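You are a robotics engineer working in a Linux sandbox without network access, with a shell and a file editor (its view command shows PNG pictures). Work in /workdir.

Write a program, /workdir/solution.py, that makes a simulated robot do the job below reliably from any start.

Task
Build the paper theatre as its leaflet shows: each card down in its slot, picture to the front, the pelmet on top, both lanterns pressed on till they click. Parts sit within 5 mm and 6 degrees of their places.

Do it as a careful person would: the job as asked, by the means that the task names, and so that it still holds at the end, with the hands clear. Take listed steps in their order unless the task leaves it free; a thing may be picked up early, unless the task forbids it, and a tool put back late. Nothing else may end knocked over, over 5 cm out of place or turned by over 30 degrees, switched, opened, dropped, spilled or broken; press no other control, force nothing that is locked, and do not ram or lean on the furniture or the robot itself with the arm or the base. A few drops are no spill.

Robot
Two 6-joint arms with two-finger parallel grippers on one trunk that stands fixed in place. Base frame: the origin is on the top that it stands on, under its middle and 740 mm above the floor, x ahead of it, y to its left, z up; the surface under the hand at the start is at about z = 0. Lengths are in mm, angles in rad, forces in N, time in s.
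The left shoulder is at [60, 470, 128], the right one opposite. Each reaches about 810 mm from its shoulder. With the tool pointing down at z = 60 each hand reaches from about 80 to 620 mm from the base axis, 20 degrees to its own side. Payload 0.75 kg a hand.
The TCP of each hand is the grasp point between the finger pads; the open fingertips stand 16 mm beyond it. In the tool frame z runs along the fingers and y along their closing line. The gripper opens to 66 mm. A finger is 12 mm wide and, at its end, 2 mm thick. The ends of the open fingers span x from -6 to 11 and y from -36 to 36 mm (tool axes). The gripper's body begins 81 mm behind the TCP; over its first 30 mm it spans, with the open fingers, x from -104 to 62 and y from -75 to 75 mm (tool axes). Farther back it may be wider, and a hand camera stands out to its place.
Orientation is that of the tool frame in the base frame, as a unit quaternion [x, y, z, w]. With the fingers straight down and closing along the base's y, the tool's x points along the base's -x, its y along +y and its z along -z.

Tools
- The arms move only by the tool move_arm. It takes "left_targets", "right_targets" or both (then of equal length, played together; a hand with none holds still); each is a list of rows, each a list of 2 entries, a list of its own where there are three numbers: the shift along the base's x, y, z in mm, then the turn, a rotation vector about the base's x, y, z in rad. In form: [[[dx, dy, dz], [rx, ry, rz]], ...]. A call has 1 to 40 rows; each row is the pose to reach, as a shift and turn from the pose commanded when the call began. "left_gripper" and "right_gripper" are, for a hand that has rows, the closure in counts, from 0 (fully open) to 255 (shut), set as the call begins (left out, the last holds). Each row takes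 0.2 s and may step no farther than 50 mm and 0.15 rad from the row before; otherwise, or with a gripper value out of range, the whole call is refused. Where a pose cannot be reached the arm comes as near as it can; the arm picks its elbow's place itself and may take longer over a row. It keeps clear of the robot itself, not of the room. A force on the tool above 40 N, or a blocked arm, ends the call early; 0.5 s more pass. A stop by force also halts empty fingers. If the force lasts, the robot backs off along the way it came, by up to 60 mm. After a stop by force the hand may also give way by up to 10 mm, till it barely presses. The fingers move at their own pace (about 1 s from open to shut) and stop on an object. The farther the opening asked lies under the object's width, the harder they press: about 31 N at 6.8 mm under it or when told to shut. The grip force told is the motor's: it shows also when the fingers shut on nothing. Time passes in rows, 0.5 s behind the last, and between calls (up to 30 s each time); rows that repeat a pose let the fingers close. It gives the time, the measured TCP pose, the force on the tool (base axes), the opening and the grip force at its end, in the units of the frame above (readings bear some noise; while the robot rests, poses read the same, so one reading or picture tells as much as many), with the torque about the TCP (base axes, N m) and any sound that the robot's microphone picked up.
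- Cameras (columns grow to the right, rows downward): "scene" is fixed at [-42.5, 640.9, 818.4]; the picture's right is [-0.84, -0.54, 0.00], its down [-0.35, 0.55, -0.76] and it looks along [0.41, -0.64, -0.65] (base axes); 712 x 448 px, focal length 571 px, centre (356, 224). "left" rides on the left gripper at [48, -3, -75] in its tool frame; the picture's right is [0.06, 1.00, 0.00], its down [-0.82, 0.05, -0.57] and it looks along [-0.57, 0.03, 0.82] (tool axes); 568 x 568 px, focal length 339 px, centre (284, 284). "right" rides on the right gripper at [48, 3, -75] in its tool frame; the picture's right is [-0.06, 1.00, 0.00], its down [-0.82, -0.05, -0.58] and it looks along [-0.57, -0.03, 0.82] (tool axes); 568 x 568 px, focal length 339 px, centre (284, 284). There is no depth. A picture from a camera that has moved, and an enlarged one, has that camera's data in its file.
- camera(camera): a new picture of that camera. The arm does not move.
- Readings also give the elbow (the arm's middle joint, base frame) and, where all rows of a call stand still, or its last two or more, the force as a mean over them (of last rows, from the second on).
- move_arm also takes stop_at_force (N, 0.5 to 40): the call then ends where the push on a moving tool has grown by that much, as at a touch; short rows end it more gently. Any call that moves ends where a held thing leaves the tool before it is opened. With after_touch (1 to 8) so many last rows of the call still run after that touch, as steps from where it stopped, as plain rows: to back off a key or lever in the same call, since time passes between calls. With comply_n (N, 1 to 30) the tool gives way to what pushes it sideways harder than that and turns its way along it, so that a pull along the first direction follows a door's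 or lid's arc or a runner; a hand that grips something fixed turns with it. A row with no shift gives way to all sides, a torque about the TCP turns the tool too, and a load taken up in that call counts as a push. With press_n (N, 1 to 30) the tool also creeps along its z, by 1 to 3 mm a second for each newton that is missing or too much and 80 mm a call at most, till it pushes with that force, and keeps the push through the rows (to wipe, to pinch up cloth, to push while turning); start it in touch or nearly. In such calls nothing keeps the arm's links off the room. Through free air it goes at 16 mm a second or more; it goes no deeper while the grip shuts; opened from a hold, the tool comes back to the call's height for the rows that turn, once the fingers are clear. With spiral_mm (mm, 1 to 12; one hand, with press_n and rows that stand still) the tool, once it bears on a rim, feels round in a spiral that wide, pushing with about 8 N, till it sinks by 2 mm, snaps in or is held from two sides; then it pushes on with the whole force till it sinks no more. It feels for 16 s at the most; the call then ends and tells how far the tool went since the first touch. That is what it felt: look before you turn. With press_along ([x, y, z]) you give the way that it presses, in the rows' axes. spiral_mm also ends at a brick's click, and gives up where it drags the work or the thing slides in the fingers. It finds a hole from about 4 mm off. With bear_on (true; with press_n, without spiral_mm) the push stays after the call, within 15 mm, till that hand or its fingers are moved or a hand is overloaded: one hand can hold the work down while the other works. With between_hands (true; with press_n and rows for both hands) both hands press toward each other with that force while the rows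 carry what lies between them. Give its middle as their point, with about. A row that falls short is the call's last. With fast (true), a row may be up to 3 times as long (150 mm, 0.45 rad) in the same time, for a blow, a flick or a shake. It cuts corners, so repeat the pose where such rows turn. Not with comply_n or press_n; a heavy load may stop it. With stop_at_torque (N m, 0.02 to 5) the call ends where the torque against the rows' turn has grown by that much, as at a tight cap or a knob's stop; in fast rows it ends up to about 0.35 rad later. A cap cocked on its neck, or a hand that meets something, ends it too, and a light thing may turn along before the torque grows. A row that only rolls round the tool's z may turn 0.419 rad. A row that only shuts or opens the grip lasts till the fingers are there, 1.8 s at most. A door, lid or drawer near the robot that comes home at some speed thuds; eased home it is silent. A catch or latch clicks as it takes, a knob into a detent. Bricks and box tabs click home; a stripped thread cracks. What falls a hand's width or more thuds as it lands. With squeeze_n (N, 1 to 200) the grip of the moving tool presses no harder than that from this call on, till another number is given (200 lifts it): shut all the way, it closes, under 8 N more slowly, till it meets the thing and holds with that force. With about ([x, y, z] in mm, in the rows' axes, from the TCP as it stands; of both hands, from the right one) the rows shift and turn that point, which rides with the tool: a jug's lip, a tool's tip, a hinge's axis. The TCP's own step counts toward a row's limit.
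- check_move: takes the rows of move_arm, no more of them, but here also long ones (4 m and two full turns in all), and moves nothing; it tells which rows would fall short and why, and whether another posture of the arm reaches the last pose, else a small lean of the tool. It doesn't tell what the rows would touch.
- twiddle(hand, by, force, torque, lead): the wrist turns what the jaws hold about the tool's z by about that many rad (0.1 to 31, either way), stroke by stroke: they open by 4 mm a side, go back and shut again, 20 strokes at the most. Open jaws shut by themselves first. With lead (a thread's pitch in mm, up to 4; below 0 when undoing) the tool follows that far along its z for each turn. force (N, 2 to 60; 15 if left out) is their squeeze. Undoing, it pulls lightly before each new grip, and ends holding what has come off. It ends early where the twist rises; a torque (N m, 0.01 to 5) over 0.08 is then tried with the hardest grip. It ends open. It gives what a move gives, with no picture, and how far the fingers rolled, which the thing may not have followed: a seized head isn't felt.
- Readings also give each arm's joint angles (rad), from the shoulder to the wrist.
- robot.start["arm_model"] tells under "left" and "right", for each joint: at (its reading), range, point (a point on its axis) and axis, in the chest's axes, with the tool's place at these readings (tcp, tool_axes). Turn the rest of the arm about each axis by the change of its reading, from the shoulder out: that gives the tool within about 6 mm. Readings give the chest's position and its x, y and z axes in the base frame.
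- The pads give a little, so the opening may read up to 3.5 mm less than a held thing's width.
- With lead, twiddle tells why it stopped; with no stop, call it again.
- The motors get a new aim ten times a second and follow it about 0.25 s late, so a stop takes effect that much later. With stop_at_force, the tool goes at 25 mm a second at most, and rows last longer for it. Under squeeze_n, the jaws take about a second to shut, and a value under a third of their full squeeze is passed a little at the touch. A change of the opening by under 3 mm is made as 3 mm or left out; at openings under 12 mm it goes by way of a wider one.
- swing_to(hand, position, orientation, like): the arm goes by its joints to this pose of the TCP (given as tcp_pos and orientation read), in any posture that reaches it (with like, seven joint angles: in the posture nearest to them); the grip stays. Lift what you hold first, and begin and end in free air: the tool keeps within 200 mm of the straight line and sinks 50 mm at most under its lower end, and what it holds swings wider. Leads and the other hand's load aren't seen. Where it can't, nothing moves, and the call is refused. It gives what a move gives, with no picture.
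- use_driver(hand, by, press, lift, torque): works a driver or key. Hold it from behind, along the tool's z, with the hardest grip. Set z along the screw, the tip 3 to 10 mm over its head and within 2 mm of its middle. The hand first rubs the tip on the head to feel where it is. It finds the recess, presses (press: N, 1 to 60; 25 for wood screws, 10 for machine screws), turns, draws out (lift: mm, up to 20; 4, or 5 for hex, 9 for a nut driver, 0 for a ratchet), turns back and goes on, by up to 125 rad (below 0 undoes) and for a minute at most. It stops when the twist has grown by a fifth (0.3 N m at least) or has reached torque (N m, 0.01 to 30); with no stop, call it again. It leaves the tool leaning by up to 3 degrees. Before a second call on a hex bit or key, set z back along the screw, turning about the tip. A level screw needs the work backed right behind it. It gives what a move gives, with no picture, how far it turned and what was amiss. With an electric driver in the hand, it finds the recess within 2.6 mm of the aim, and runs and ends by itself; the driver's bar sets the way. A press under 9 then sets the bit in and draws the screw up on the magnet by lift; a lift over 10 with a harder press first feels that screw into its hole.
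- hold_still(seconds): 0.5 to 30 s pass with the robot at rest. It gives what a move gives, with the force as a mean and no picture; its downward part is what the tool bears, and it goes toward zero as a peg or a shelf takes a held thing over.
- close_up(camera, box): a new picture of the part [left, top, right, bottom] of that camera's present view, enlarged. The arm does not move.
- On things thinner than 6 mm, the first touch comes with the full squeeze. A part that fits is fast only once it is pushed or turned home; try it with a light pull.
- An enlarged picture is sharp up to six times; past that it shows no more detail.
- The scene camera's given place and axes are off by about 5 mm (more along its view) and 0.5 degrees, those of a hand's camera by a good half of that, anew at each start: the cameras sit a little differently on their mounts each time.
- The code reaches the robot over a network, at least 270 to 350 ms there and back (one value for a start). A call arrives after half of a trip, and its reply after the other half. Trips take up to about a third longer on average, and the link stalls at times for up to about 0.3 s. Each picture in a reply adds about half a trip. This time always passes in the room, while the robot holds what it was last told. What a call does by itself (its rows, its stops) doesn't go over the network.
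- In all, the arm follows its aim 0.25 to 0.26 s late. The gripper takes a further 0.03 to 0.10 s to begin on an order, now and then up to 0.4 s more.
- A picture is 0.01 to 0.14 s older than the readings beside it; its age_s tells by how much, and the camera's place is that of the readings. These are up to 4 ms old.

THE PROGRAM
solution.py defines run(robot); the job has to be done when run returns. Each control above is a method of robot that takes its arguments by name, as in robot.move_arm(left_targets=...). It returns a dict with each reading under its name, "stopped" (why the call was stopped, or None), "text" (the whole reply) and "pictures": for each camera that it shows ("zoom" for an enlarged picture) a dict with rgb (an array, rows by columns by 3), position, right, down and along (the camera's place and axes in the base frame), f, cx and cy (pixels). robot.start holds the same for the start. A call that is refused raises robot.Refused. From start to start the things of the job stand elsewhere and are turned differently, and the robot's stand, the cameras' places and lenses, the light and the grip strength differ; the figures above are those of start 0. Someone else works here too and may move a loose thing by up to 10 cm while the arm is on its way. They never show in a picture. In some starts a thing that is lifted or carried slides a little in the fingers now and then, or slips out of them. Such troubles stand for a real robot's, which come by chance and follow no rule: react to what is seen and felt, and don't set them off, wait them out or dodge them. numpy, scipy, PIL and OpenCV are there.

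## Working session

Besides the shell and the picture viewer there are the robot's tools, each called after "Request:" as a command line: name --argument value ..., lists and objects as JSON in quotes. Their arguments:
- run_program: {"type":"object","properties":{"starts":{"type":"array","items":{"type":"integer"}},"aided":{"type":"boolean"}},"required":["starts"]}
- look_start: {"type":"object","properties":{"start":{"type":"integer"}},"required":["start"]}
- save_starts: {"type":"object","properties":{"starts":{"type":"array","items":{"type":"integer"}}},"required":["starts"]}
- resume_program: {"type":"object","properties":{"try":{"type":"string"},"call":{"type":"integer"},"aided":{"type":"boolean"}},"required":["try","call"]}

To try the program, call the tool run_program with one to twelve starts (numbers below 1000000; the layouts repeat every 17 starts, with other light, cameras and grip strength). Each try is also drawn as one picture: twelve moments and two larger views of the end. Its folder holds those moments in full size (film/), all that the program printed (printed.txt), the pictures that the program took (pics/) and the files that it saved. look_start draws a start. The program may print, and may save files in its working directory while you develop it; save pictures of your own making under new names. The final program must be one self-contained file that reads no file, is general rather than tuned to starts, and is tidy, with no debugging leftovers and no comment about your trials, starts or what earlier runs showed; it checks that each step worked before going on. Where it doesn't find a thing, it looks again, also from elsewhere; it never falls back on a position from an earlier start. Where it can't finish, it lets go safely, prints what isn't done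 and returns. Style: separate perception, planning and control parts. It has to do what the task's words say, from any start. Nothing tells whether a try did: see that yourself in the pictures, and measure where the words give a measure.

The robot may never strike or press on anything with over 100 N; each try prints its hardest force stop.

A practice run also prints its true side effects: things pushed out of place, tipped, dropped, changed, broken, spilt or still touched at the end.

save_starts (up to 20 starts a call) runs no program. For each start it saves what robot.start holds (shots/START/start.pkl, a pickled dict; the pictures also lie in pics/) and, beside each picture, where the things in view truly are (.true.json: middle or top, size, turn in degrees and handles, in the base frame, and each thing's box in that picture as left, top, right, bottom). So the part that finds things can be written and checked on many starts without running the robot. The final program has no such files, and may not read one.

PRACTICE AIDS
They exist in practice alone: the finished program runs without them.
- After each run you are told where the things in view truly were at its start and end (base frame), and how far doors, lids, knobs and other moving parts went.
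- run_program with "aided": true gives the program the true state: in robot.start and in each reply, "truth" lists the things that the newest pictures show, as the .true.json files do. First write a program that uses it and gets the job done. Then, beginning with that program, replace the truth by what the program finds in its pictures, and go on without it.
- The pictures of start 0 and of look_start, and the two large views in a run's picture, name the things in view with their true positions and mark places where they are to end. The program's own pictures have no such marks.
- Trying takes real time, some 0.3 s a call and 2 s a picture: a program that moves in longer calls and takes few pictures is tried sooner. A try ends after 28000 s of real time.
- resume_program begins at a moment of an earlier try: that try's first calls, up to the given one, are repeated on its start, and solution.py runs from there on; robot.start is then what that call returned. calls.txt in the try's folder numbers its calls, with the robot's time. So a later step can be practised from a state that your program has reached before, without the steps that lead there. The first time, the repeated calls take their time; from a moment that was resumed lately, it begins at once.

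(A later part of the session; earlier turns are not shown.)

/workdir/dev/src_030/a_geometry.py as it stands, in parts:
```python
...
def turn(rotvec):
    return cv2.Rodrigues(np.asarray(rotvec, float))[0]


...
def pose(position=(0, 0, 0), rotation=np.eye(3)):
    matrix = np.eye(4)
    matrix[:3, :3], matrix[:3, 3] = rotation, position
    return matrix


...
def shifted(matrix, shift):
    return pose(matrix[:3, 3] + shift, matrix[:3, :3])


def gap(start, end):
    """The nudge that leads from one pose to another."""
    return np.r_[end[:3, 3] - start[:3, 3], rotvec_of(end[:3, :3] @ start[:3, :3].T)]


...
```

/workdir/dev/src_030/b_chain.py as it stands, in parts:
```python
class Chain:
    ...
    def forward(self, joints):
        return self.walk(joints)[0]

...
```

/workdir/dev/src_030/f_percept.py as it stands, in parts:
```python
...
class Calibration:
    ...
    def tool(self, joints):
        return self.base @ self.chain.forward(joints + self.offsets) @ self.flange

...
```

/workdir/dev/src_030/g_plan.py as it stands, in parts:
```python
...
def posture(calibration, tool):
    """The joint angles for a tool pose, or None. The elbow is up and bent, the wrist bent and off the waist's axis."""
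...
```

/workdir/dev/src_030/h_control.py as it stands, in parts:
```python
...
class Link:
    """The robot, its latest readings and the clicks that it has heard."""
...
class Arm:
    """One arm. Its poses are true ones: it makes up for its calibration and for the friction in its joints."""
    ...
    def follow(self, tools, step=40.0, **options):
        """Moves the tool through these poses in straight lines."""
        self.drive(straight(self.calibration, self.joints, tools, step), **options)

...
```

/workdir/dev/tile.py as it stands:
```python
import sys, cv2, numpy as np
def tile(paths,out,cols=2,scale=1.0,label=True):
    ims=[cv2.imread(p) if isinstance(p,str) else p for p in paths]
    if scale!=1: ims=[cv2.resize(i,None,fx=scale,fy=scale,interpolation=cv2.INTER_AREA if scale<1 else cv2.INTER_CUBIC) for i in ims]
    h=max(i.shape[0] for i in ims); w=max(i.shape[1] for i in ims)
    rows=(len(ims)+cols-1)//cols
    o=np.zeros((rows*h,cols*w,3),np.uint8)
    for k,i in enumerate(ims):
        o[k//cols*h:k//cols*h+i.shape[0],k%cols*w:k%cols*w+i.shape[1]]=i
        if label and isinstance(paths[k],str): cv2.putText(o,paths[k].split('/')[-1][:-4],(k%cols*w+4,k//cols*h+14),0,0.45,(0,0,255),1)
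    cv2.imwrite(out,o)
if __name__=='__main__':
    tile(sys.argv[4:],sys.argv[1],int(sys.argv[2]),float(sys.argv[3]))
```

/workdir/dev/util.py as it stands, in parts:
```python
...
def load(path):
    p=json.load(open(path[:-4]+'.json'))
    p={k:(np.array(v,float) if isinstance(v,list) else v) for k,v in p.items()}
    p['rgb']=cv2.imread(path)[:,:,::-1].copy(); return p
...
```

```bash
cd /workdir && cat src/e_vision.py src/f_percept.py src/f_percept2.py
```

```text
# ======================================================================================================
# Perception: fitting known outlines to pictures
# ======================================================================================================

BARE_CARD = np.array([1.0, 0.83, 0.6], np.float32)   # the colour of unpainted card; any paint is darker in a channel
DIRECTIONS = 16


class View:
    """A picture and the pose of the camera that took it."""

    def __init__(self, picture, camera):
        self.rgb = picture['rgb'].astype(np.float32)
        smooth = cv2.GaussianBlur(self.rgb, (0, 0), 0.7)
        hue = np.clip((smooth[..., 1] + 3) / (smooth[..., 0] + 3), 0.5, 1) ** 3
        green = cv2.GaussianBlur((self.rgb[..., 1] / 150) ** 2.2, (0, 0), 0.7)    # as light, in which blur shifts no edge
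        self.tones = np.dstack([(smooth / BARE_CARD).min(2), 250 * green, 250 * hue])
        self.focal, self.centre = picture['f'], np.array([picture['cx'], picture['cy']])
        self.size = np.array(self.rgb.shape[1::-1])
        self.camera = camera
        self.maps = {}

    def pixels(self, local):
        """Where points of the camera's frame appear."""
        return self.centre + self.focal * local[..., :2] / np.maximum(local[..., 2:], 1.0)

    def project(self, points):
        return self.pixels(apply(inverse(self.camera), points))

    def point_at(self, pixel, height):
        """The point at this height that a pixel shows."""
        ray = self.camera[:3, :3] @ np.r_[(pixel - self.centre) / self.focal, 1]
        return self.camera[:3, 3] + ray * (height - self.camera[2, 3]) / ray[2]

    def holds(self, pixels, border=4):
        return ((pixels > border) & (pixels < self.size - border)).all(-1)

    def trace(self, edges, relative):
        """The pixels of edges that have this pose in the camera's frame, and the normals toward their bright side."""
        pixels = self.pixels(apply(relative, edges.points))
        along = unit(self.pixels(apply(relative, edges.points + 0.1 * edges.along)) - pixels)
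        return pixels, along[:, ::-1] * [-1, 1]

    def edge_maps(self, tone, shrink):
        """For each direction, how much the shrunk picture brightens that way, smeared a little."""
        if (tone, shrink) not in self.maps:
            small = cv2.resize(self.tones[..., tone], None, fx=1 / shrink, fy=1 / shrink, interpolation=cv2.INTER_AREA)
            down, right = np.gradient(small) / (cv2.dilate(small, np.ones((5, 5))) + 25)
            maps = self.maps[tone, shrink] = []
            for angle in np.arange(DIRECTIONS) * 2 * np.pi / DIRECTIONS:
                cos, sin = np.cos(angle), np.sin(angle)
                rise = (right * cos + down * sin - 0.7 * np.abs(down * cos - right * sin) - 0.01) / 0.06
                maps.append(cv2.GaussianBlur(np.clip(rise, 0, 1).astype(np.float32), (0, 0), 1.0))
        return self.maps[tone, shrink]

    def search(self, outlines, tones, reach, shrink=1):
        """Slides each traced outline over the picture. Gives for each its best score and shift."""
        reach = int(np.ceil(reach / shrink))
        side = 2 * reach + 1
        maps = {tone: [np.pad(edge_map, side) for edge_map in self.edge_maps(tone, shrink)] for tone in set(tones)}
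        found = []
        for pixels, normals in outlines:
            inside = self.holds(pixels, (1 - reach) * shrink)
            corners = np.floor(pixels[inside] / shrink).astype(int) + side - reach
            turns = np.round(np.arctan2(*normals[inside].T[::-1]) * DIRECTIONS / (2 * np.pi)).astype(int)
            scores = np.zeros((side, side), np.float32)
            for (column, row), tone, direction in zip(corners, tones[inside], turns % DIRECTIONS):
                scores += maps[tone][direction][row:row + side, column:column + side]
            row, column = np.unravel_index(scores.argmax(), scores.shape)
            found.append((scores[row, column] / max(len(pixels), 1), (np.array([column, row]) - reach) * shrink))
        return found

    def contrast(self, pixels, normal, offsets):
        """How sharply the colour changes, in whatever way, at these offsets along a normal from each pixel."""
        colour = np.log(cv2.GaussianBlur(self.rgb, (0, 0), 0.6) + 12)
        sideways = normal[::-1] * [1, -1]
        probes = pixels[:, None] + offsets[:, None] * normal - 0.5
        change = sum(sign * cv2.remap(colour, (probes + 0.7 * sign * normal + k * sideways).astype(np.float32), None,
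                                      cv2.INTER_CUBIC, borderMode=cv2.BORDER_REPLICATE)
                     for k in (-1.5, 0, 1.5) for sign in (1, -1)) / 3
        strength = np.linalg.norm(change, axis=2) + 2 * change.std(axis=2)
        return strength / (strength.max(1, keepdims=True) + 0.1)

    def snap(self, edges, pixels, normals, radius):
        """How far along each normal the picture's own edge lies, and whether there is one."""
        offsets = np.arange(-2 * radius - 2, 2 * radius + 2.01, 0.25)
        probes = pixels[:, None] + offsets[:, None] * normals[:, None] - 0.5
        sideways = (normals[:, ::-1] * [1, -1])[:, None]
        profile = sum(cv2.remap(self.tones, (probes + k * sideways).astype(np.float32), None, cv2.INTER_CUBIC,
                                borderMode=cv2.BORDER_REPLICATE) for k in (-1, 0, 1))[np.arange(len(edges)), :, edges.tone] / 3
        bright = profile.max(1, keepdims=True)
        raw, profile = profile / (bright + 15), np.maximum(profile, edges.floor[:, None] * bright) / (bright + 15)
        rise, offsets = np.maximum(profile[:, 8:] - profile[:, :-8], 0), offsets[4:-4]
        peak = np.arange(len(edges)), (rise * np.exp(-0.5 * (offsets / radius) ** 2)).argmax(1)
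        weight = rise ** 2 * (np.abs(offsets - offsets[peak[1]][:, None]) <= 1.6) + 1e-12
        cut_off = (profile - raw)[peak] / ((profile - raw + 0.01)[peak] + rise[peak])    # shifts a blurred edge
        return (weight * offsets).sum(1) / weight.sum(1) - 1.2 * cut_off, rise[peak] > 0.07


@dataclass
class Sight:
    """Edges in a view. `place` maps the unknowns to the edges' pose in the camera's frame."""
    view: View
    edges: Edges
    place: object

    def trace(self, unknowns):
        return self.view.trace(self.edges, self.place(unknowns))

    def pixels(self, unknowns):
        return self.view.pixels(apply(self.place(unknowns), self.edges.points))


@dataclass
class Fit:
    unknowns: np.ndarray
    doubt: np.ndarray    # the covariance of the unknowns
    shares: list         # for each sight, the share of its points that lie on an edge of the picture


def descend(misses, unknowns, spreads, noise):
    """A few robust Gauss-Newton steps, with a prior about zero."""
    for _ in range(4):
        miss = misses(unknowns)
        slopes = np.array([misses(unknowns + step) - miss for step in np.diag(spreads * 1e-3)]).T * 1e3
        weight = 1 / (noise ** 2 + miss ** 2)
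        doubt = np.linalg.inv(slopes.T @ (weight[:, None] * slopes) + np.eye(len(spreads)))
        unknowns = unknowns - spreads * (doubt @ (slopes.T @ (weight * miss) + unknowns / spreads))
    return unknowns, doubt * np.outer(spreads, spreads)


def refine(sights, spreads, unknowns=None, radius=4.0):
    """Draws the edges onto those of the pictures, from about this many pixels away."""
    spreads = np.asarray(spreads, float)
    unknowns = np.zeros(len(spreads)) if unknowns is None else unknowns
    for radius in np.r_[np.geomspace(radius, 1.5, 5), 1.5]:
        targets = []
        for sight in sights:
            pixels, normals = sight.trace(unknowns)
            offsets, strong = sight.view.snap(sight.edges, pixels, normals, radius)
            targets.append((pixels + offsets[:, None] * normals, normals, strong & sight.view.holds(pixels)))

        def misses(values):
            return [((sight.pixels(values) - pixels) * normals).sum(1)[used]
                    for sight, (pixels, normals, used) in zip(sights, targets)]

        unknowns, doubt = descend(lambda values: np.concatenate(misses(values)), unknowns, spreads, radius / 2.5)
    shares = [(np.abs(miss) < 1.5).sum() / max(sight.view.holds(sight.pixels(unknowns)).sum(), 1)
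              for sight, miss in zip(sights, misses(unknowns))]
    return Fit(unknowns, doubt, shares)


def locate(sight, spreads, guesses, reach, shrink=1, tries=1):
    """Searches round each guess of the unknowns, within this many pixels, and refines the most promising."""
    spreads, fits = np.asarray(spreads, float), []
    found = sight.view.search([sight.trace(guess) for guess in guesses], sight.edges.tone, reach, shrink)
    for index in np.argsort([-score for score, _ in found])[:tries]:
        guess = np.asarray(guesses[index], float)
        targets = sight.pixels(guess) + found[index][1]
        step, _ = descend(lambda values: (sight.pixels(guess + values) - targets).ravel(),
                          np.zeros(len(spreads)), spreads, 2.0 * reach)
        fits.append(refine([sight], spreads, guess + step, 2.5 * shrink + 1.5))
    return max(fits, key=lambda fit: fit.shares[0] * sight.view.holds(sight.pixels(fit.unknowns)).sum())
# ======================================================================================================
# Perception: the arms' true poses, and the things on the table
# ======================================================================================================


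def placement(x, y, yaw, height):
    return pose([x, y, height], turn(Z * yaw))


def level(board, height=STAGE_TOP):
    return placement(*board[:2, 3], rotvec_of(board[:3, :3])[2], height)


class Calibration:
    """Where an arm's tool and camera truly are, given the angles that its motors read."""
    SPREADS = np.r_[[0.07] * 6, spread(3, 0.6), spread(1.5, 0.3)]

    def __init__(self, chain, mount):
        self.chain, self.mount = chain, mount
        self.adopt(np.zeros(18))

    def adopt(self, errors):
        self.offsets, self.base, self.flange = errors[:6], twist(errors[6:12]), twist(errors[12:])

    def tool(self, joints):
        return self.base @ self.chain.forward(joints + self.offsets) @ self.flange

    def camera(self, joints):
        return self.tool(joints) @ self.mount

    def joints(self, tool, seed):
        solved = self.chain.solve(inverse(self.base) @ tool @ inverse(self.flange), seed + self.offsets)
        return None if solved is None else solved - self.offsets

    def learn_mount(self, view, opening):
        """Finds the camera's place on the hand from the outline of the fingers."""
        sight = Sight(view, finger_edges(opening), lambda error: inverse(self.mount @ twist(error)))
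        fit = refine([sight], spread([2, 2, 4], 0.3), radius=14)
        if fit.shares[0] > 0.7:
            self.mount = self.mount @ twist(fit.unknowns)
        return fit.shares[0] > 0.7

    def learn_arm(self, sightings, stage):
        """Fits the arm's errors to sightings of the stage. Gives the stage's pose and each sighting's misfit."""
        guess = np.r_[stage[:2, 3], rotvec_of(stage[:3, :3])[2]]
        weights = [np.linalg.cholesky(np.linalg.inv(0.1 * doubt + np.diag(spread(0.15, 0.03) ** 2))).T
                   for _, _, doubt in sightings]

        def misfits(values):
            self.adopt(values[3:] * self.SPREADS)
            board = placement(*(guess + values[:3] * [100, 100, 1]), STAGE_TOP)
            return board, np.array([weight @ gap(np.eye(4), inverse(board @ camera) @ self.camera(joints))
                                    for (joints, camera, _), weight in zip(sightings, weights)])

        best = least_squares(lambda values: np.r_[misfits(values)[1].ravel(), values], np.zeros(21), ftol=1e-4).x
        board, misfit = misfits(best)
        return board, np.linalg.norm(misfit, axis=1)


def visible(view, edges, where, solids):
    """Those edges of a thing at this pose that no solid hides from the camera."""
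    return edges[edges.moved(where).seen_from(view.camera[:3, 3], solids)]


def shown(view, card, where, solids):
    return visible(view, card.edges_from(apply(inverse(where), view.camera[:3, 3])), where, solids)


def sight_of(view, edges, where):
    """A sight whose unknowns shift and turn the thing in its own frame."""
    relative = inverse(view.camera) @ where
    return Sight(view, edges, lambda change: relative @ twist(change))


def pixels_per_mm(view, where):
    return view.focal / np.linalg.norm(where[:3, 3] - view.camera[:3, 3])


def planar_guesses(spacing, count, yaw_deg, heights=(0,)):
    steps = spacing * (np.arange(count) - (count - 1) / 2)
    return [np.array([x, y, z, 0, 0, yaw]) for x in steps for y in steps for z in heights
            for yaw in np.radians(3 * np.arange(-(yaw_deg // 3), yaw_deg // 3 + 1))]


def discover_stage(view, near):
    """The stage's rough pose, searched for widely by a camera whose own pose is only roughly known."""
    sight = sight_of(view, SLOT_RIMS[::2], near)
    fit = locate(sight, spread([200, 200, 15], [4, 4, 30]), planar_guesses(110, 5, 30, (-12, 12)),
                 70 * pixels_per_mm(view, near), shrink=2, tries=6)
    in_view = view.holds(sight.pixels(fit.unknowns)).mean()
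    return near @ twist(fit.unknowns) if fit.shares[0] * in_view > 0.6 else None


def sight_stage(view, stage, solids):
    """The camera's pose in the frame of the bare stage, with its covariance, or None."""
    sight = Sight(view, visible(view, SLOT_RIMS, stage, solids),
                  lambda error: inverse(view.camera @ twist(error)) @ stage)
    guesses = [np.r_[0, 0, depth, 0, 0, roll] for depth in (-12, 0, 12) for roll in np.radians(np.arange(-9, 9.1, 1.5))]
    fit = locate(sight, spread(12, 4), guesses, 70, tries=2)
    if fit.shares[0] * view.holds(sight.pixels(fit.unknowns)).sum() < 0.6 * len(SLOT_RIMS):
        return None
    return inverse(sight.place(fit.unknowns)), fit.doubt


def stage_edges(eye, solids):
    """The stage's edges that show from a point in its frame. Its top is brighter than its sides, and it is redder
    than the open table, in shadow too."""
    rim = STAGE.rim
    facing = ((eye - rim.points) * np.cross(Z, rim.along)).sum(1) > 0
    near, outline = rim[facing], rim[~facing & (rim.along[:, 0] == 0)] + rim[facing].moved(pose(-Z * STAGE_TOP))
    edges = (SLOT_RIMS + replace(near, floor=near.floor + 0.7)
             + replace(outline, along=-outline.along, floor=outline.floor + 0.7, tone=np.full(len(outline), HUE)))
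    return edges[edges.seen_from(eye, solids)]


def find_stage(view, near, solids, reach):
    """The stage's pose as this camera has it, or None."""
    to_stage = inverse(near)
    edges = stage_edges(apply(to_stage, view.camera[:3, 3]), [solid.moved(to_stage) for solid in solids])
    edges = edges[view.holds(view.project(apply(near, edges.points)), -reach * pixels_per_mm(view, near) * (reach > 10))]
    if len(edges) < 20:
        return None
    found, share = find_board(view, edges, near, reach, min(reach // 2, 21))
    note('  stage', gap(near, found) * [1, 1, 1, 57, 57, 57], share, len(edges))
    return found if share > (0.55 if reach < 10 else 0.7) else None


def rack_edges(number):
    edges = RACK.rim
    for card, rack, slot, _ in CARD_STEPS:
        if rack == number:
            edges += card.edges[::4].moved(pose([*slot, 0]))
    return edges


def find_board(view, edges, near, reach, yaw_deg):
    """The pose of a level board that lies within this reach of where it is expected, and the share of it seen."""
    count = int(np.ceil(reach / 55))
    fit = locate(sight_of(view, edges, near), spread([reach, reach, 0.4], [0.1, 0.1, yaw_deg + 1]),
                 planar_guesses(110, count, yaw_deg), min(reach, 70) * pixels_per_mm(view, near),
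                 shrink=1 if count == 1 else 2, tries=count ** 2)
    found = near @ twist(fit.unknowns)
    return found, fit.shares[0] * view.holds(view.project(apply(found, edges.points))).mean()


def find_standing(view, card, near, solids, reach=6):
    """The pose of a card that stands in a slot, where it may lean, and the share of it seen; None where it is hidden."""
    edges = shown(view, card, near, solids)
    if len(edges) < 25:
        return near, None
    guesses = [np.r_[0, 0, 0, 0, lean, 0] for lean in np.radians(np.arange(-3, 3.1, 0.5))]
    fit = locate(sight_of(view, edges, near), spread([0.5, 1, 1], [0.7, 2, 0.7]), guesses, reach * pixels_per_mm(view, near))
    return near @ twist(fit.unknowns), fit.shares[0]


def find_held(view, card, tool, hold, solids):
    """The pose of a card in the tool's frame, and the share of it seen. It can slide and swing between the fingers."""
    pinch = apply(inverse(hold), FINGERTIP)
    relative = inverse(view.camera) @ tool @ hold

    def slid(change):
        return pose(pinch + change[:3], turn(change[3:])) @ pose(-pinch)

    edges = shown(view, card, tool @ hold, solids)
    if len(edges) < 25:
        return hold, 0.0
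    guesses = [np.r_[0, 0, 0, swing, 0, 0] for swing in np.radians(np.arange(-20, 20.1, 2))]
    fit = locate(Sight(view, edges, lambda change: relative @ slid(change)), card.slip, guesses,
                 14 * pixels_per_mm(view, tool @ hold), shrink=2, tries=2)
    return hold @ slid(fit.unknowns), fit.shares[0]


def edge_on_lines(card, eye):
    """The points of a card that make its lines in a view from nearly within its plane."""
    rays = (card.border - eye)[:, 1:]
    middle = unit(rays.mean(0))
    sectors = np.round(np.arctan2(rays @ (middle[::-1] * [1, -1]), rays @ middle) / 0.008)
    order = np.lexsort((np.linalg.norm(rays, axis=1), sectors))
    first = np.flatnonzero(np.diff(sectors[order], prepend=-np.inf))
    near, far = card.border[order[first]], card.border[order[np.r_[first[1:], 0] - 1]]
    face = X * card.thickness / 2 * np.sign(eye[0])
    return np.r_[near + face, near - face, (far + face)[:len(far) * (abs(eye[0]) > card.thickness / 2)]]


def find_plane(view, card, tool, hold, solids):
    """The card's pose in the tool's frame, with its plane as the hand's own camera sees it, edge on."""
    pinch, where = apply(inverse(hold), FINGERTIP), tool @ hold
    points = edge_on_lines(card, apply(inverse(where), view.camera[:3, 3]))
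    pixels = view.project(apply(where, points))
    seen = view.holds(pixels, 12) & ~np.any([solid.hides(view.camera[:3, 3], apply(where, points), 0.3) for solid in solids], axis=0)
    points, pixels = points[seen], pixels[seen]
    across = view.project(apply(where, points + X)) - pixels
    normal, offsets = unit(across.mean(0)), np.arange(-16, 16.01, 0.125)
    contrast = view.contrast(pixels, normal, offsets)
    levers = np.c_[np.ones(len(points)), points[:, 2] - pinch[2], pinch[1] - points[:, 1]] * (across @ normal)[:, None]
    spreads, best = np.array([0.8, 0.012, 0.012]), np.zeros(3)
    for width in (2.5, 0.4):
        trials = best + box(*[np.linspace(-width, width, 21)] * 3) * spreads
        columns = np.clip(np.round((trials @ levers.T - offsets[0]) * 8).astype(int), 0, len(offsets) - 1)
        scores = contrast[np.arange(len(points)), columns].mean(1)
        chosen = np.argmax(scores - 0.004 * ((trials / spreads) ** 2).sum(1))
        best = trials[chosen]
    note('  plane', best * [1, 57.3, 57.3], scores[chosen], len(points))
    return hold @ pose(pinch + X * best[0], turn([0, best[1], best[2]])) @ pose(-pinch), scores[chosen]
def ramp(values, start, end):
    return np.clip((values - start) / (end - start), 0, 1)


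class LanternView:
    """How much each pixel of a view looks like a lantern's yellow body, and like its black cap, from -1 to 1."""

    def __init__(self, view):
        self.view, self.scale = view, int(np.ceil(1000 / view.focal))
        enlarged = cv2.resize(cv2.GaussianBlur(view.rgb, (0, 0), 0.5), None, fx=self.scale, fy=self.scale)
        red, green, blue = (enlarged.transpose(2, 0, 1) + 3) / float(np.percentile(view.rgb[..., 0], 90))
        yellow = np.minimum.reduce([ramp(blue / green, 0.56, 0.34), ramp(np.abs(green / red - 0.8), 0.24, 0.14),
                                    ramp(green - blue, 0.1, 0.22)])
        self.vivid = (yellow > 0.5) & (green - blue > 0.3)    # the boards' shaded sides are a duller yellow
        self.looks = [2 * yellow - 1, 2 * ramp(red, 0.55, 0.3) - 1]

    def spots(self):
        """The middles of the yellow patches."""
        _, _, stats, middles = cv2.connectedComponentsWithStats(self.vivid.astype(np.uint8))
        return (middles[1:][stats[1:, cv2.CC_STAT_AREA] > 12 * self.scale ** 2] + 0.5) / self.scale

    def cover(self, where):
        """For the body and the cap of a lantern at this pose: the sum of the looks that it covers, and its area."""
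        relative = inverse(self.view.camera) @ where
        outlines = [self.scale * self.view.pixels(apply(relative, points)).clip(-100, 700)
                    for points in [LANTERN.body] + LANTERN.cap]
        low = np.floor(np.vstack(outlines).min(0)) - 2
        size = (np.vstack(outlines).max(0) + 3 - low).astype(int)
        masks = np.zeros((2, size[1], size[0]), np.uint8)
        for index in (0, 1, 2) if inverse(relative)[2, 3] > LANTERN.body[:, 2].max() else (1, 2, 0):
            hull = cv2.convexHull(np.round((outlines[index] - low - 0.5) * 16).astype(np.int32))
            for layer, mask in enumerate(masks):
                cv2.fillConvexPoly(mask, hull, int(layer == min(index, 1)), cv2.LINE_8, 4)
        seen = [cv2.warpAffine(looks, np.c_[np.eye(2), -low], size) for looks in self.looks]
        return (masks * seen).sum((1, 2), float) / self.scale ** 2, masks.sum((1, 2)) / self.scale ** 2

    def gain(self, where):
        return self.cover(where)[0].sum()


def climb(score, steps):
    """The values near zero that score best."""
    simplex = np.r_[np.zeros((1, len(steps))), np.diag(steps)]
    options = {'initial_simplex': simplex, 'xatol': 0.02, 'fatol': np.inf, 'maxfev': 300}
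    return minimize(lambda values: -score(values), simplex[0], method='Nelder-Mead', options=options).x


def resting(x, y, floor, heading=None):
    """The pose of a lantern with the middle of its body here: standing, or lying with its cap this way."""
    if heading is None:
        return pose([x, y, floor])
    return placement(x, y, heading, floor + LANTERN.thickness / 2) @ pose(-X * 7, turn(Y * np.pi / 2))


def fit_resting(looks, x, y, floor):
    """The pose of a lantern that rests near here, and how well it explains the picture."""
    def lying(heading):
        return lambda change: resting(x + change[0], y + change[1], floor, heading + change[2] / 10)

    def standing(change):
        return resting(x + change[0], y + change[1], floor)

    def fitted(guess, steps):
        return guess(climb(lambda change: looks.gain(guess(change)), steps))

    guesses = sorted(map(lying, np.arange(12) * np.pi / 6), key=lambda guess: -looks.gain(guess(np.zeros(3))))
    best = max([fitted(guess, [2, 2, 2]) for guess in guesses[:3]] + [fitted(standing, [2, 2])], key=looks.gain)
    gains, areas = looks.cover(best)
    return best, ((gains + 0.1 * areas.sum()) / (areas + 0.1 * areas.sum())).min()


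def find_lanterns(view, floors_at, near, reach):
    """The poses of the lanterns that rest within this reach of a point, the clearest first."""
    looks, found = LanternView(view), []
    for spot, floor in itertools.product(looks.spots(), (STAGE_TOP, RACK_TOP, 0.0)):
        point = view.point_at(spot, floor + 7)
        if floor in floors_at(point) and np.linalg.norm((point - near)[:2]) < reach:
            found.append(fit_resting(looks, *point[:2], floor))
            note('  lantern', apply(found[-1][0], Z * 7), found[-1][0][:3, 2], found[-1][1])
    poses = []
    for where, share in sorted(found, key=lambda entry: -entry[1]):
        if share > 0.3 and all(np.linalg.norm(where[:3, 3] - other[:3, 3]) > 15 for other in poses):
            poses.append(where)
    return poses


def find_held_lantern(views, tool, hold):
    """The pose of a lantern in the tool's frame, and how well it explains the views."""
    looks, pinch = [LanternView(view) for view in views], pose(apply(inverse(hold), FINGERTIP) + Z * 4)

    def slid(change):
        return hold @ pinch @ pose(change[:3], turn(X * change[3] / 10)) @ inverse(pinch)

    def gain(change):
        covered = [each.cover(tool @ slid(change))[0][0] / pixels_per_mm(each.view, tool @ hold) ** 2 for each in looks]
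        return sum(covered) - 0.3 * change @ change

    change = climb(gain, [1, 1.5, 1.5, 1])
    change += climb(lambda more: gain(change + more), [0.4] * 4)
    gains, areas = looks[0].cover(tool @ slid(change))
    return slid(change), gains[0] / areas[0]


def find_peg(view, near):
    """How far a peg stands from where it is expected, across the line of sight."""
    right = unit(np.cross(apply(inverse(near), view.camera[:3, 3]), -Z)) * PEG_RADIUS
    sides = Edges.of([[right + Z, right + Z * 7], [Z * 7 - right, Z - right]], 0.5)
    fit = refine([sight_of(view, sides, near)], spread([0.7, 0.7, 0.01], 0.001), radius=pixels_per_mm(view, near))
    note('  peg', fit.unknowns[:2], fit.shares[0])
    return near[:3, :3] @ fit.unknowns[:3] * (fit.shares[0] > 0.6)
```

```bash
cd /workdir && ls runs/ | tail -15 && cat dev/lib.py dev/devtail.py dev/build.py dev/ed.py && grep -n "" runs/030*36*/notes.txt | sed -n '/flower bed/,$p' | cut -c1-170 | head -120
```

```text
029_start20
029_start21
029_start22
029_start23
029_start24
030_start25
030_start26
030_start27
030_start28
030_start29
030_start30
030_start31
030_start32
030_start33
030_start36
import glob, pickle, sys, json, os
sys.path.insert(0,'/workdir/dev')
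for _f in sorted(glob.glob(os.environ.get('SRC','/workdir/src')+'/*.py')): exec(compile(open(_f).read(),_f,'exec'))
from tile import tile
np.set_printoptions(precision=2,suppress=True,linewidth=170)
def told(p): return pose(p['position'],Rotation.from_matrix(np.c_[p['right'],p['down'],p['along']]).as_matrix())
def reading(last,h): return pose(last[h+'_tcp_pos'],Rotation.from_quat(last[h+'_orientation']).as_matrix())
def draw(view,px,k=1,col=(0,255,0),im=None,gain=1.3):
    if im is None: im=cv2.resize(np.clip(view.rgb*gain,0,255).astype(np.uint8)[:,:,::-1],None,fx=k,fy=k,interpolation=cv2.INTER_CUBIC).copy()
    for u,v in px:
        if abs(u)<5000 and abs(v)<5000: cv2.circle(im,(int((u*k-.5)*16),int((v*k-.5)*16)),14,col,-1,cv2.LINE_AA,4)
    return im
def show(im,name='view/a.png'): cv2.imwrite(name,im[:,:,::-1])
_note=note
exec(open('/workdir/dev/devtail.py').read())
def replay(run_dir,upto=10**6):
    """Runs the current sources against a log, as far as it goes. Gives the Builder."""
    _LOG.clear(); _NOTES.clear()
    b=Builder(_Recorder(None,(run_dir,upto)))
    try: b.build()
    except _EndOfLog: pass
    return b
def logged(run_dir):
    st,L=pickle.load(open(run_dir+'/log.pkl','rb')); return st,L
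def picture(L,i): return list(_dress(L[i-1][2])['pictures'].values())[0]
def attempt(run_dir,upto=10**6):
    """Like replay, but also survives a Trouble."""
    _LOG.clear(); _NOTES.clear()
    b=Builder(_Recorder(None,(run_dir,upto)))
    try: b.build()
    except _EndOfLog: pass
    except Exception:
        import traceback; print(traceback.format_exc()[-500:]); b.tb=sys.exc_info()[2]
    return b
def frame_of(b,name):
    tb=b.tb
    while tb:
        if tb.tb_frame.f_code.co_name==name: return tb.tb_frame.f_locals
        tb=tb.tb_next


# ---------------------------------------------------------------- development wrapper
import pickle as _pickle, traceback as _traceback
np.set_printoptions(precision=2, suppress=True, linewidth=200)
_LOG, _NOTES = [], []
_RESUME = globals().get('_RESUME')
_HOOK = '_after' in globals()


def note(*words):
    _NOTES.append(f'[{len(_LOG)}] ' + ' '.join(f'{w:.2f}' if isinstance(w, (float, np.floating)) else str(w) for w in words))


def _strip(reply):
    reply = dict(reply)
    if reply.get('pictures'):
        reply['pictures'] = {k: {**p, 'rgb': cv2.imencode('.png', p['rgb'])[1]} for k, p in reply['pictures'].items()}
    return reply


def _dress(reply):
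    reply = dict(reply)
    if reply.get('pictures'):
        reply['pictures'] = {k: {**p, 'rgb': cv2.imdecode(p['rgb'], 1)} for k, p in reply['pictures'].items()}
    return reply


class _EndOfLog(BaseException):
    pass


class _Recorder:
    def __init__(self, robot, resume=None):
        self._robot, self._old = robot, []
        self.Refused = robot.Refused if robot else ZeroDivisionError
        if resume:
            start, log = _pickle.load(open(resume[0] + '/log.pkl', 'rb'))
            self.start, self._old = _dress(start), log[:resume[1]]
        else:
            self.start = robot.start

    def __getattr__(self, name):
        def call(**arguments):
            if len(_LOG) < len(self._old):
                entry = self._old[len(_LOG)]
                assert entry[0] == name, (len(_LOG), entry[0], name)
                for key in ('left_targets', 'right_targets'):
                    assert (key in arguments) == (key in entry[1]), (len(_LOG), key)
                    if key in arguments and np.abs(np.array(arguments[key][-1]) - entry[1][key][-1]).max() > 0.3:
                        note('REPLAY DIFFERS', np.ravel(np.array(arguments[key][-1]) - entry[1][key][-1]))
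                _LOG.append(entry)
                return _dress(entry[2])
            if self._robot is None or globals().pop('_HOOK', None):
                raise _EndOfLog()
            reply = getattr(self._robot, name)(**arguments)
            _LOG.append((name, arguments, _strip(reply)))
            return reply
        return call


_run = run


def run(robot):
    recorder = _Recorder(robot, _RESUME)
    try:
        try:
            _run(recorder)
        except _EndOfLog as end:
            frames = {frame.f_code.co_name: frame.f_locals for frame, _ in _traceback.walk_tb(end.__traceback__)}
            _after((frames.get('build') or frames['_build'])['self'], frames)
    except BaseException:
        print(_traceback.format_exc()[-700:])
    finally:
        _pickle.dump((_strip(recorder.start), _LOG), open('log.pkl', 'wb'))
        open('notes.txt', 'w').write('\n'.join(_NOTES) + '\n')
"""python3 dev/build.py [final] [extra.py] [runs/X:call]: concatenates src/*.py into solution.py
(final: without note() lines and wrapper; runs/X:call replays that log's first calls, for resume_program)"""
import glob, re, sys
parts=[open(f).read().strip('\n') for f in sorted(glob.glob('/workdir/src/*.py'))]
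text='\n\n\n'.join(parts)+'\n'
if 'final' in sys.argv:
    text=text.replace('def note(*words):\n    pass\n\n\n','')
    text=''.join(l for l in text.splitlines(True) if not re.match(r'\s*note\(',l))
else:
    for f in sys.argv[1:]:
        if ':' in f: text+='\n_RESUME = (%r, %s)\n'%('/workdir/'+f.split(':')[0],f.split(':')[1])
        else: text+='\n\n'+open(f).read()
    text+=open('/workdir/dev/devtail.py').read()
compile(text,'solution.py','exec')
open('/workdir/solution.py','w').write(text)
print(len(text.splitlines()),'lines')
def sub(f,a,b,n=1):
    f='/workdir/src/'+f; s=open(f).read(); assert s.count(a)>=1,(f,a); open(f,'w').write(s.replace(a,b) if n==0 else s.replace(a,b,n))
def block(f,start,end,new):
    f='/workdir/src/'+f; s=open(f).read(); a=s.index(start); b=s.index(end,a) if end else len(s); open(f,'w').write(s[:a]+new+s[b:])
122:[184] plan flower bed left tilt 16.00 77.00
123:[188]     lower [-4.03  4.64 21.95] 0.00 [-3.7  7.7  3.2]
124:[189]     lower [-3.62  3.9  18.18] 0.00 [-5.9  9.5  2. ]
125:[190]     lower [-2.45  2.38 14.4 ] 0.00 [-7.9 10.7  2.4]
126:[191]     lower [-1.29  0.79 11.12] 0.00 [-7.3  9.6  2.7]
127:[192]     lower [ 0.52 -1.03  8.83] 0.00 [-5.5  7.6  3.5]
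128:[193]     lower [ 1.65 -2.59  6.94] 0.00 [-1.4  3.8  5.5]
129:[194]     lower [ 1.36 -2.67  5.14] 0.00 [ 1.1 -2.1  8. ]
130:[195]     lower [ 0.37 -1.29  2.14] 0.25 [ 1.  -1.8  8.4]
131:[196]     lower [ 0.53 -0.21 -0.95] 0.00 [ 1.2 -3.5  7.6]
132:[197] gripped 1.80 [ 0.05 -0.    1.24 -0.23 -1.08  0.54]
133:[200]   plane [0.54 0.12 0.21] 0.58 266
134:[201]   stage [ 0.66 -0.32 -0.36  0.13  0.12  0.14] 0.67 365
135:[203]   stage [-0.57  0.17  0.64 -0.04  0.    0.1 ] 0.97 111
136:[204]   held [-0.02  0.12 -0.71 -0.13  0.    0.01] 0.90
137:[205]     trim [ 1.74 -1.06 -1.94  0.03  0.14  0.22]
138:[206]     trim [ 0.05 -1.96 -0.44 -0.3   0.15  0.29]
139:[207]     trim [-0.14 -2.65  2.26 -0.46 -0.01  0.32]
140:[208]     trim [-0.94 -1.25  2.96 -0.3   0.15  0.29]
141:[209]     trim [-1.24  0.06  3.75 -0.3   0.15  0.29]
142:[210]     trim [ 0.09  0.72  3.64 -0.37  0.06  0.23]
143:[211]     lower [-0.69 -2.12  3.96] 0.00 [0.3 0.7 6. ]
144:[212]     lower [-0.16 -3.47  3.36] 4.36 [ 2.3 -3.  12.2]
145:[213]     lower [ 0.33 -4.57  2.16] 7.52 [ 2.9 -5.  13.1]
146:[214]     stroke [ 0.07 -2.28 -7.24]
147:[215]     lower [ 0.13 -2.42  4.16] 5.16 [  6.8 -13.5  17. ]
148:[216]     lower [ 0.19 -2.62  4.06] 10.21 [  6.5 -11.7  20.3]
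149:[217]   held [-0.02 -0.03  1.03 -3.98  0.01  0.01] 0.92
150:[217]   home [ 0.03 -2.29  5.58 -5.58 -0.67  0.07]
151:[220]   plane [ 0.2  -0.66 -0.03] 0.60 299
152:[221]   stage [-0.56 -2.65 -0.19 -0.02  0.2   0.07] 0.71 367
153:[223]   stage [ 0.35  0.23  0.63 -0.05 -0.06  0.21] 0.91 117
154:[224]   held [-0.02 -0.6  -0.55  0.08  0.01  0.01] 0.87
155:[225]     trim [ 0.11  0.79 -2.12 -0.24 -0.42  0.26]
156:[226]     lower [-0.29 -1.15  4.52] 0.00 [ 2.6 -3.8  6.1]
157:[227]     lower [-0.1  -1.16  2.82] 3.82 [ 3.1 -3.2 10.2]
158:[228]     lower [ 0.18 -2.06  1.01] 5.84 [ 3.2 -5.4 13. ]
159:[229]     lower [ 0.58 -2.65  0.61] 7.45 [ 1.7 -1.5 13.2]
160:[230]     lower [ 0.5  -2.    4.41] 2.97 [-0.3  1.6 15.4]
161:[231]     lower [ 0.64 -2.25  4.3 ] 8.27 [ 5.  -7.5 22.6]
162:[232]   held [-0.02 -0.64  1.15 -4.88  0.01  0.01] 0.92
163:[232]   home [ 0.6  -2.69  5.96 -5.71 -0.16 -0.14]
164:[235]   plane [ 0.03 -0.03  0.03] 0.61 322
165:[236]   stage [ 0.01 -2.46 -0.4  -0.02  0.24  0.07] 0.73 370
166:[238]   stage [ 0.6   0.05  0.64 -0.03 -0.02  0.31] 0.99 104
167:[239]   held [-0.02 -0.07 -0.35  0.21  0.01  0.01] 0.89
168:[240]     trim [ 0.32 -1.12  1.94 -0.25 -0.13 -0.12]
169:[241]     lower [-0.39 -0.13  4.24] 3.84 [ 3.6 -8.7  9. ]
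170:[242]     lower [-0.31  0.16 -0.16] 0.00 [ 2.6 -3.1  5.9]
171:[243]     lower [-0.28  0.4   1.64] 0.00 [ 2.9 -5.9  6.8]
172:[244]     lower [-0.39  0.2  -0.26] 0.74 [ 2.5 -6.7 10.3]
173:[245]   held [-0.   -0.33  0.75  0.08  0.01 -0.  ] 0.95
174:[245]   home [-0.47 -0.08  0.99 -0.16 -0.35 -0.01]
175:[246] FAULT an arm cannot reach that far 
176:[247] GIVE UP ", line 1651, in let_go
177:    self.crew.rise(self.arm)
178:    ~~~~~~~~~~~~~~^^^^^^^^^^
179:  File "solution.py", line 1453, in rise
180:    arm.follow([shifted(arm.tool, Z * 15), high], step=25, free=False)
181:    ~~~~~~~~~~^^^^^^^^^^^^^^^^^^^^^^^^^^^^^^^^^^^^^^^^^^^^^^^^^^^^^^^^
182:  File "solution.py", line 1337, in follow
183:    self.drive(straight(self.calibration, self.joints, tools, step), **options)
184:               ~~~~~~~~^^^^^^^^^^^^^^^^^^^^^^^^^^^^^^^^^^^^^^^^^^^^
185:  File "solution.py", line 1016, in straight
186:    raise Trouble('an arm cannot reach that far')
187:<run_path>.Trouble: an arm cannot reach that far
188:
```

```bash
cd /workdir && cat > dev/g1.py <<'EOF'
def run(robot):
    import pickle
    link = Link(robot); arm = Arm(link, 'right'); cal = arm.calibration
    top = pose([230, -380, 260], np.c_[-X, Y, -Z])
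    arm.follow([top])
    origin = arm.chain.forward(arm.aim); out = []
    rng = np.random.default_rng(0); shown = 0
    while len(out) < 260:
        r, az = rng.uniform(110, 230), rng.uniform(0.1, 1.3)
        tilt, tdir, roll = rng.uniform(0, 0.8) * (rng.random() < 0.75), rng.uniform(-np.pi, np.pi), rng.uniform(-2.6, 2.6)
        R = turn(tilt * np.array([np.cos(tdir), np.sin(tdir), 0])) @ turn(Z * (az + roll)) @ np.c_[-X, Y, -Z]
        low = pose([60 + r * np.cos(az), -470 + r * np.sin(az), 22], R)
        tools = [shifted(low, Z * h) for h in np.arange(170, -1, -5.0)]
        js = [posture(cal, t) for t in tools]
        if js[0] is None or js[-1] is None:
            continue
        way = [cal.tool(j) for j in np.linspace(arm.aim, js[0], 5)[1:-1]] + tools
        rep = robot.check_move(right_targets=[gap(origin, t).reshape(2, 3).tolist() for t in way])
        out.append((tools, js, {k: v for k, v in rep.items() if k != 'pictures'}))
        if 'body' in rep['text'] and shown < 2:
            shown += 1; print(rep['text'][:700]); print(list(rep))
    pickle.dump(out, open('guard.pkl', 'wb'))
EOF
python3 dev/build.py dev/g1.py && python3 - <<'EOF'
import pickle
st,L=pickle.load(open('/workdir/runs/030_start26/log.pkl','rb'))
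for i,(n,a,r) in enumerate(L):
    ks=[k for k in r if 'reach' in k]
    if ks: print(i+1,n,{k:r[k] for k in ks},r['stopped']); last=r
print(last['text']); print(list(last))
EOF
```

```text
2280 lines
107 move_arm {'right hand out of reach, approached as far as the arm can': "row 4 (row 4: the arm would meet the robot's body; short by 6.0 mm and 0.0 rad)"} None
109 move_arm {'right hand out of reach, approached as far as the arm can': "row 1 (row 1: the arm would meet the robot's body; short by 22.0 mm and 0.035 rad)"} None
113 move_arm {'right hand out of reach, approached as far as the arm can': "row 2 (row 2: the arm would meet the robot's body; short by 3.0 mm and 0.0 rad)"} None
114 move_arm {'right hand out of reach, approached as far as the arm can': "row 2 (row 2: the arm would meet the robot's body; short by 4.0 mm and 0.0 rad)"} None
115 move_arm {'right hand out of reach, approached as far as the arm can': "row 2 (row 2: the arm would meet the robot's body; short by 4.0 mm and 0.0 rad)"} None
117 move_arm {'right hand out of reach, approached as far as the arm can': "row 2 (row 2: the arm would meet the robot's body; short by 3.0 mm and 0.0 rad)"} None
118 move_arm {'right hand out of reach, approached as far as the arm can': "row 2 (row 2: the arm would meet the robot's body; short by 3.0 mm and 0.0 rad)"} None
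119 move_arm {'right hand out of reach, approached as far as the arm can': "row 2 (row 2: the arm would meet the robot's body; short by 3.0 mm and 0.0 rad)"} None
121 move_arm {'right hand out of reach, approached as far as the arm can': "row 2 (row 2: the arm would meet the robot's body; short by 3.0 mm and 0.0 rad)"} None
122 move_arm {'right hand out of reach, approached as far as the arm can': "row 2 (row 2: the arm would meet the robot's body; short by 3.0 mm and 0.0 rad)"} None
124 move_arm {'right hand out of reach, approached as far as the arm can': "row 2 (row 2: the arm would meet the robot's body; short by 3.0 mm and 0.0 rad)"} None
125 move_arm {'right hand out of reach, approached as far as the arm can': "row 2 (row 2: the arm would meet the robot's body; short by 4.0 mm and 0.0 rad)"} None
127 move_arm {'right hand out of reach, approached as far as the arm can': "row 2 (row 2: the arm would meet the robot's body; short by 4.0 mm and 0.0 rad)"} None
128 move_arm {'right hand out of reach, approached as far as the arm can': "row 2 (row 2: the arm would meet the robot's body; short by 4.0 mm and 0.0 rad)"} None
130 move_arm {'right hand out of reach, approached as far as the arm can': "row 2 (row 2: the arm would meet the robot's body; short by 4.0 mm and 0.0 rad)"} None
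131 move_arm {'right hand out of reach, approached as far as the arm can': "row 2 (row 2: the arm would meet the robot's body; short by 4.0 mm and 0.0 rad)"} None
132 move_arm {'right hand out of reach, approached as far as the arm can': "row 2 (row 2: the arm would meet the robot's body; short by 3.0 mm and 0.0 rad)"} None
136 move_arm {'right hand out of reach, approached as far as the arm can': 'row 2 (row 2: joint 5 at its end (1 is at the shoulder); short by 5.0 mm and 0.0 rad)'} None
137 move_arm {'right hand out of reach, approached as far as the arm can': 'row 1 (row 1: joint 5 at its end (1 is at the shoulder); short by 41.0 mm and 0.052 rad)'} None
139 move_arm {'right hand out of reach, approached as far as the arm can': 'row 1 (row 1: joint 5 at its end (1 is at the shoulder); short by 43.0 mm and 0.035 rad)'} None
clock: 305.8
left_tcp_pos: [298.6, 467.6, 294.1]
left_orientation: [0.0, 1.0, -0.006, -0.007]
left_contact_force: [2.0, -0.5, -6.8]
left_moment: [0.13, -0.4, 0.06]
left_gripper_width: 65.9
left_gripper_force: 0.0
left_joint angles: [0.0, -0.365, 0.0, 1.719, 0.012, 1.801, 0.002]
left_elbow: [9.0, 469.9, 429.9]
right_tcp_pos: [103.3, -323.5, 307.7]
right_orientation: [-0.255, 0.939, -0.228, 0.013]
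right_contact_force: [1.9, -9.6, -10.5]
right_moment: [0.3, -0.08, 0.06]
right_gripper_width: 65.9
right_gripper_force: 0.1
right_joint angles: [1.504, -0.403, 0.0, 1.775, -0.208, 2.192, 0.888]
right_elbow: [56.2, -533.2, 426.9]
right hand out of reach, approached as far as the arm can: row 1 (row 1: joint 5 at its end (1 is at the shoulder); short by 43.0 mm and 0.035 rad)
right joints allow a turn about the tool's z of: [2.094, -3.84]
chest position: [0.0, -0.0, 127.8]
chest axes: [[1.0, 0.0, 0.0], [0.0, 1.0, 0.0], [0.0, 0.0, 1.0]]
['stopped', 'text', 'clock', 'left_tcp_pos', 'left_orientation', 'left_contact_force', 'left_moment', 'left_gripper_width', 'left_gripper_force', 'left_joint angles', 'left_elbow', 'right_tcp_pos', 'right_orientation', 'right_contact_force', 'right_moment', 'right_gripper_width', 'right_gripper_force', 'right_joint angles', 'right_elbow', 'right hand out of reach, approached as far as the arm can', "right joints allow a turn about the tool's z of", 'chest position', 'chest axes', 'pictures']
```

Request:
run_program --starts '[26]'

```text
start 26: the program ran to its end; ended at 136 s after 261 calls; force stops 0; side effects: none; picture: runs/031_start26/film.png
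truly, at the start (base frame, mm): flower bed card middle [184.0, 128.0, 21.0], turned -90.0 degrees; goose card middle [234.0, 58.0, 37.0], turned -90.0 degrees; owl card middle [234.0, 198.0, 40.0], turned -90.0 degrees; cake card middle [234.0, 128.0, 45.0], turned -90.0 degrees; hills card middle [289.0, 128.0, 37.0], turned -90.0 degrees; night sky card middle [356.0, 128.0, 69.0], turned -90.0 degrees; blossom tree card middle [287.0, -278.0, 57.0], turned -90.0 degrees; blossom tree card middle [291.0, -418.0, 57.0], turned -90.0 degrees; fir tree card middle [287.0, -348.0, 60.0], turned -90.0 degrees; fir tree card middle [352.0, -423.0, 60.0], turned -90.0 degrees; curtain card middle [352.0, -351.0, 71.0], turned -90.0 degrees; curtain card middle [356.0, -265.0, 71.0], turned -90.0 degrees; red pelmet middle [234.0, -348.0, 25.0], turned -90.0 degrees; yellow lantern middle [195.0, -324.0, 27.0], turned -85.0 degrees; yellow lantern middle [181.0, -382.0, 24.0], turned -97.0 degrees; album leaflet middle [563.0, 550.0, 133.0], turned -90.0 degrees
truly, at the end (base frame, mm): flower bed card middle [184.0, 128.0, 21.0], turned -90.0 degrees; goose card middle [234.0, 58.0, 37.0], turned -90.0 degrees; owl card middle [234.0, 198.0, 40.0], turned -90.0 degrees; cake card middle [234.0, 128.0, 45.0], turned -90.0 degrees; hills card middle [289.0, 128.0, 37.0], turned -90.0 degrees; night sky card middle [356.0, 128.0, 69.0], turned -90.0 degrees; blossom tree card middle [287.0, -278.0, 57.0], turned -90.0 degrees; blossom tree card middle [291.0, -418.0, 57.0], turned -90.0 degrees; fir tree card middle [287.0, -348.0, 60.0], turned -90.0 degrees; fir tree card middle [352.0, -423.0, 60.0], turned -90.0 degrees; curtain card middle [352.0, -351.0, 71.0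], turned -90.0 degrees; curtain card middle [356.0, -265.0, 71.0], turned -90.0 degrees; red pelmet middle [234.0, -348.0, 25.0], turned -90.0 degrees; yellow lantern middle [195.0, -324.0, 27.0], turned -85.0 degrees; yellow lantern middle [181.0, -382.0, 24.0], turned -97.0 degrees; album leaflet middle [563.0, 550.0, 133.0], turned -90.0 degrees
right hand would fall short: row 25, 26, 27, 28, 29, 30, 31, 32, 33, 34, 35, 36, 37, 38 (row 25: the arm would meet the robot's body; short by 9.0 mm and 0.0 rad; no clear posture reaches the last pose from here)
['stopped', 'text', 'right hand would fall short', 'pictures']
right hand would fall short: row 25, 26, 27, 28, 29, 30, 31, 32, 33, 34, 35, 36, 37, 38 (row 25: the arm would meet the robot's body; short by 6.0 mm and 0.0 rad; no clear posture reaches the last pose from here; it does with the tool turned by [-0.401, 0.175, 0.297] rad about the base axes)
['stopped', 'text', 'right hand would fall short', 'pictures']
```

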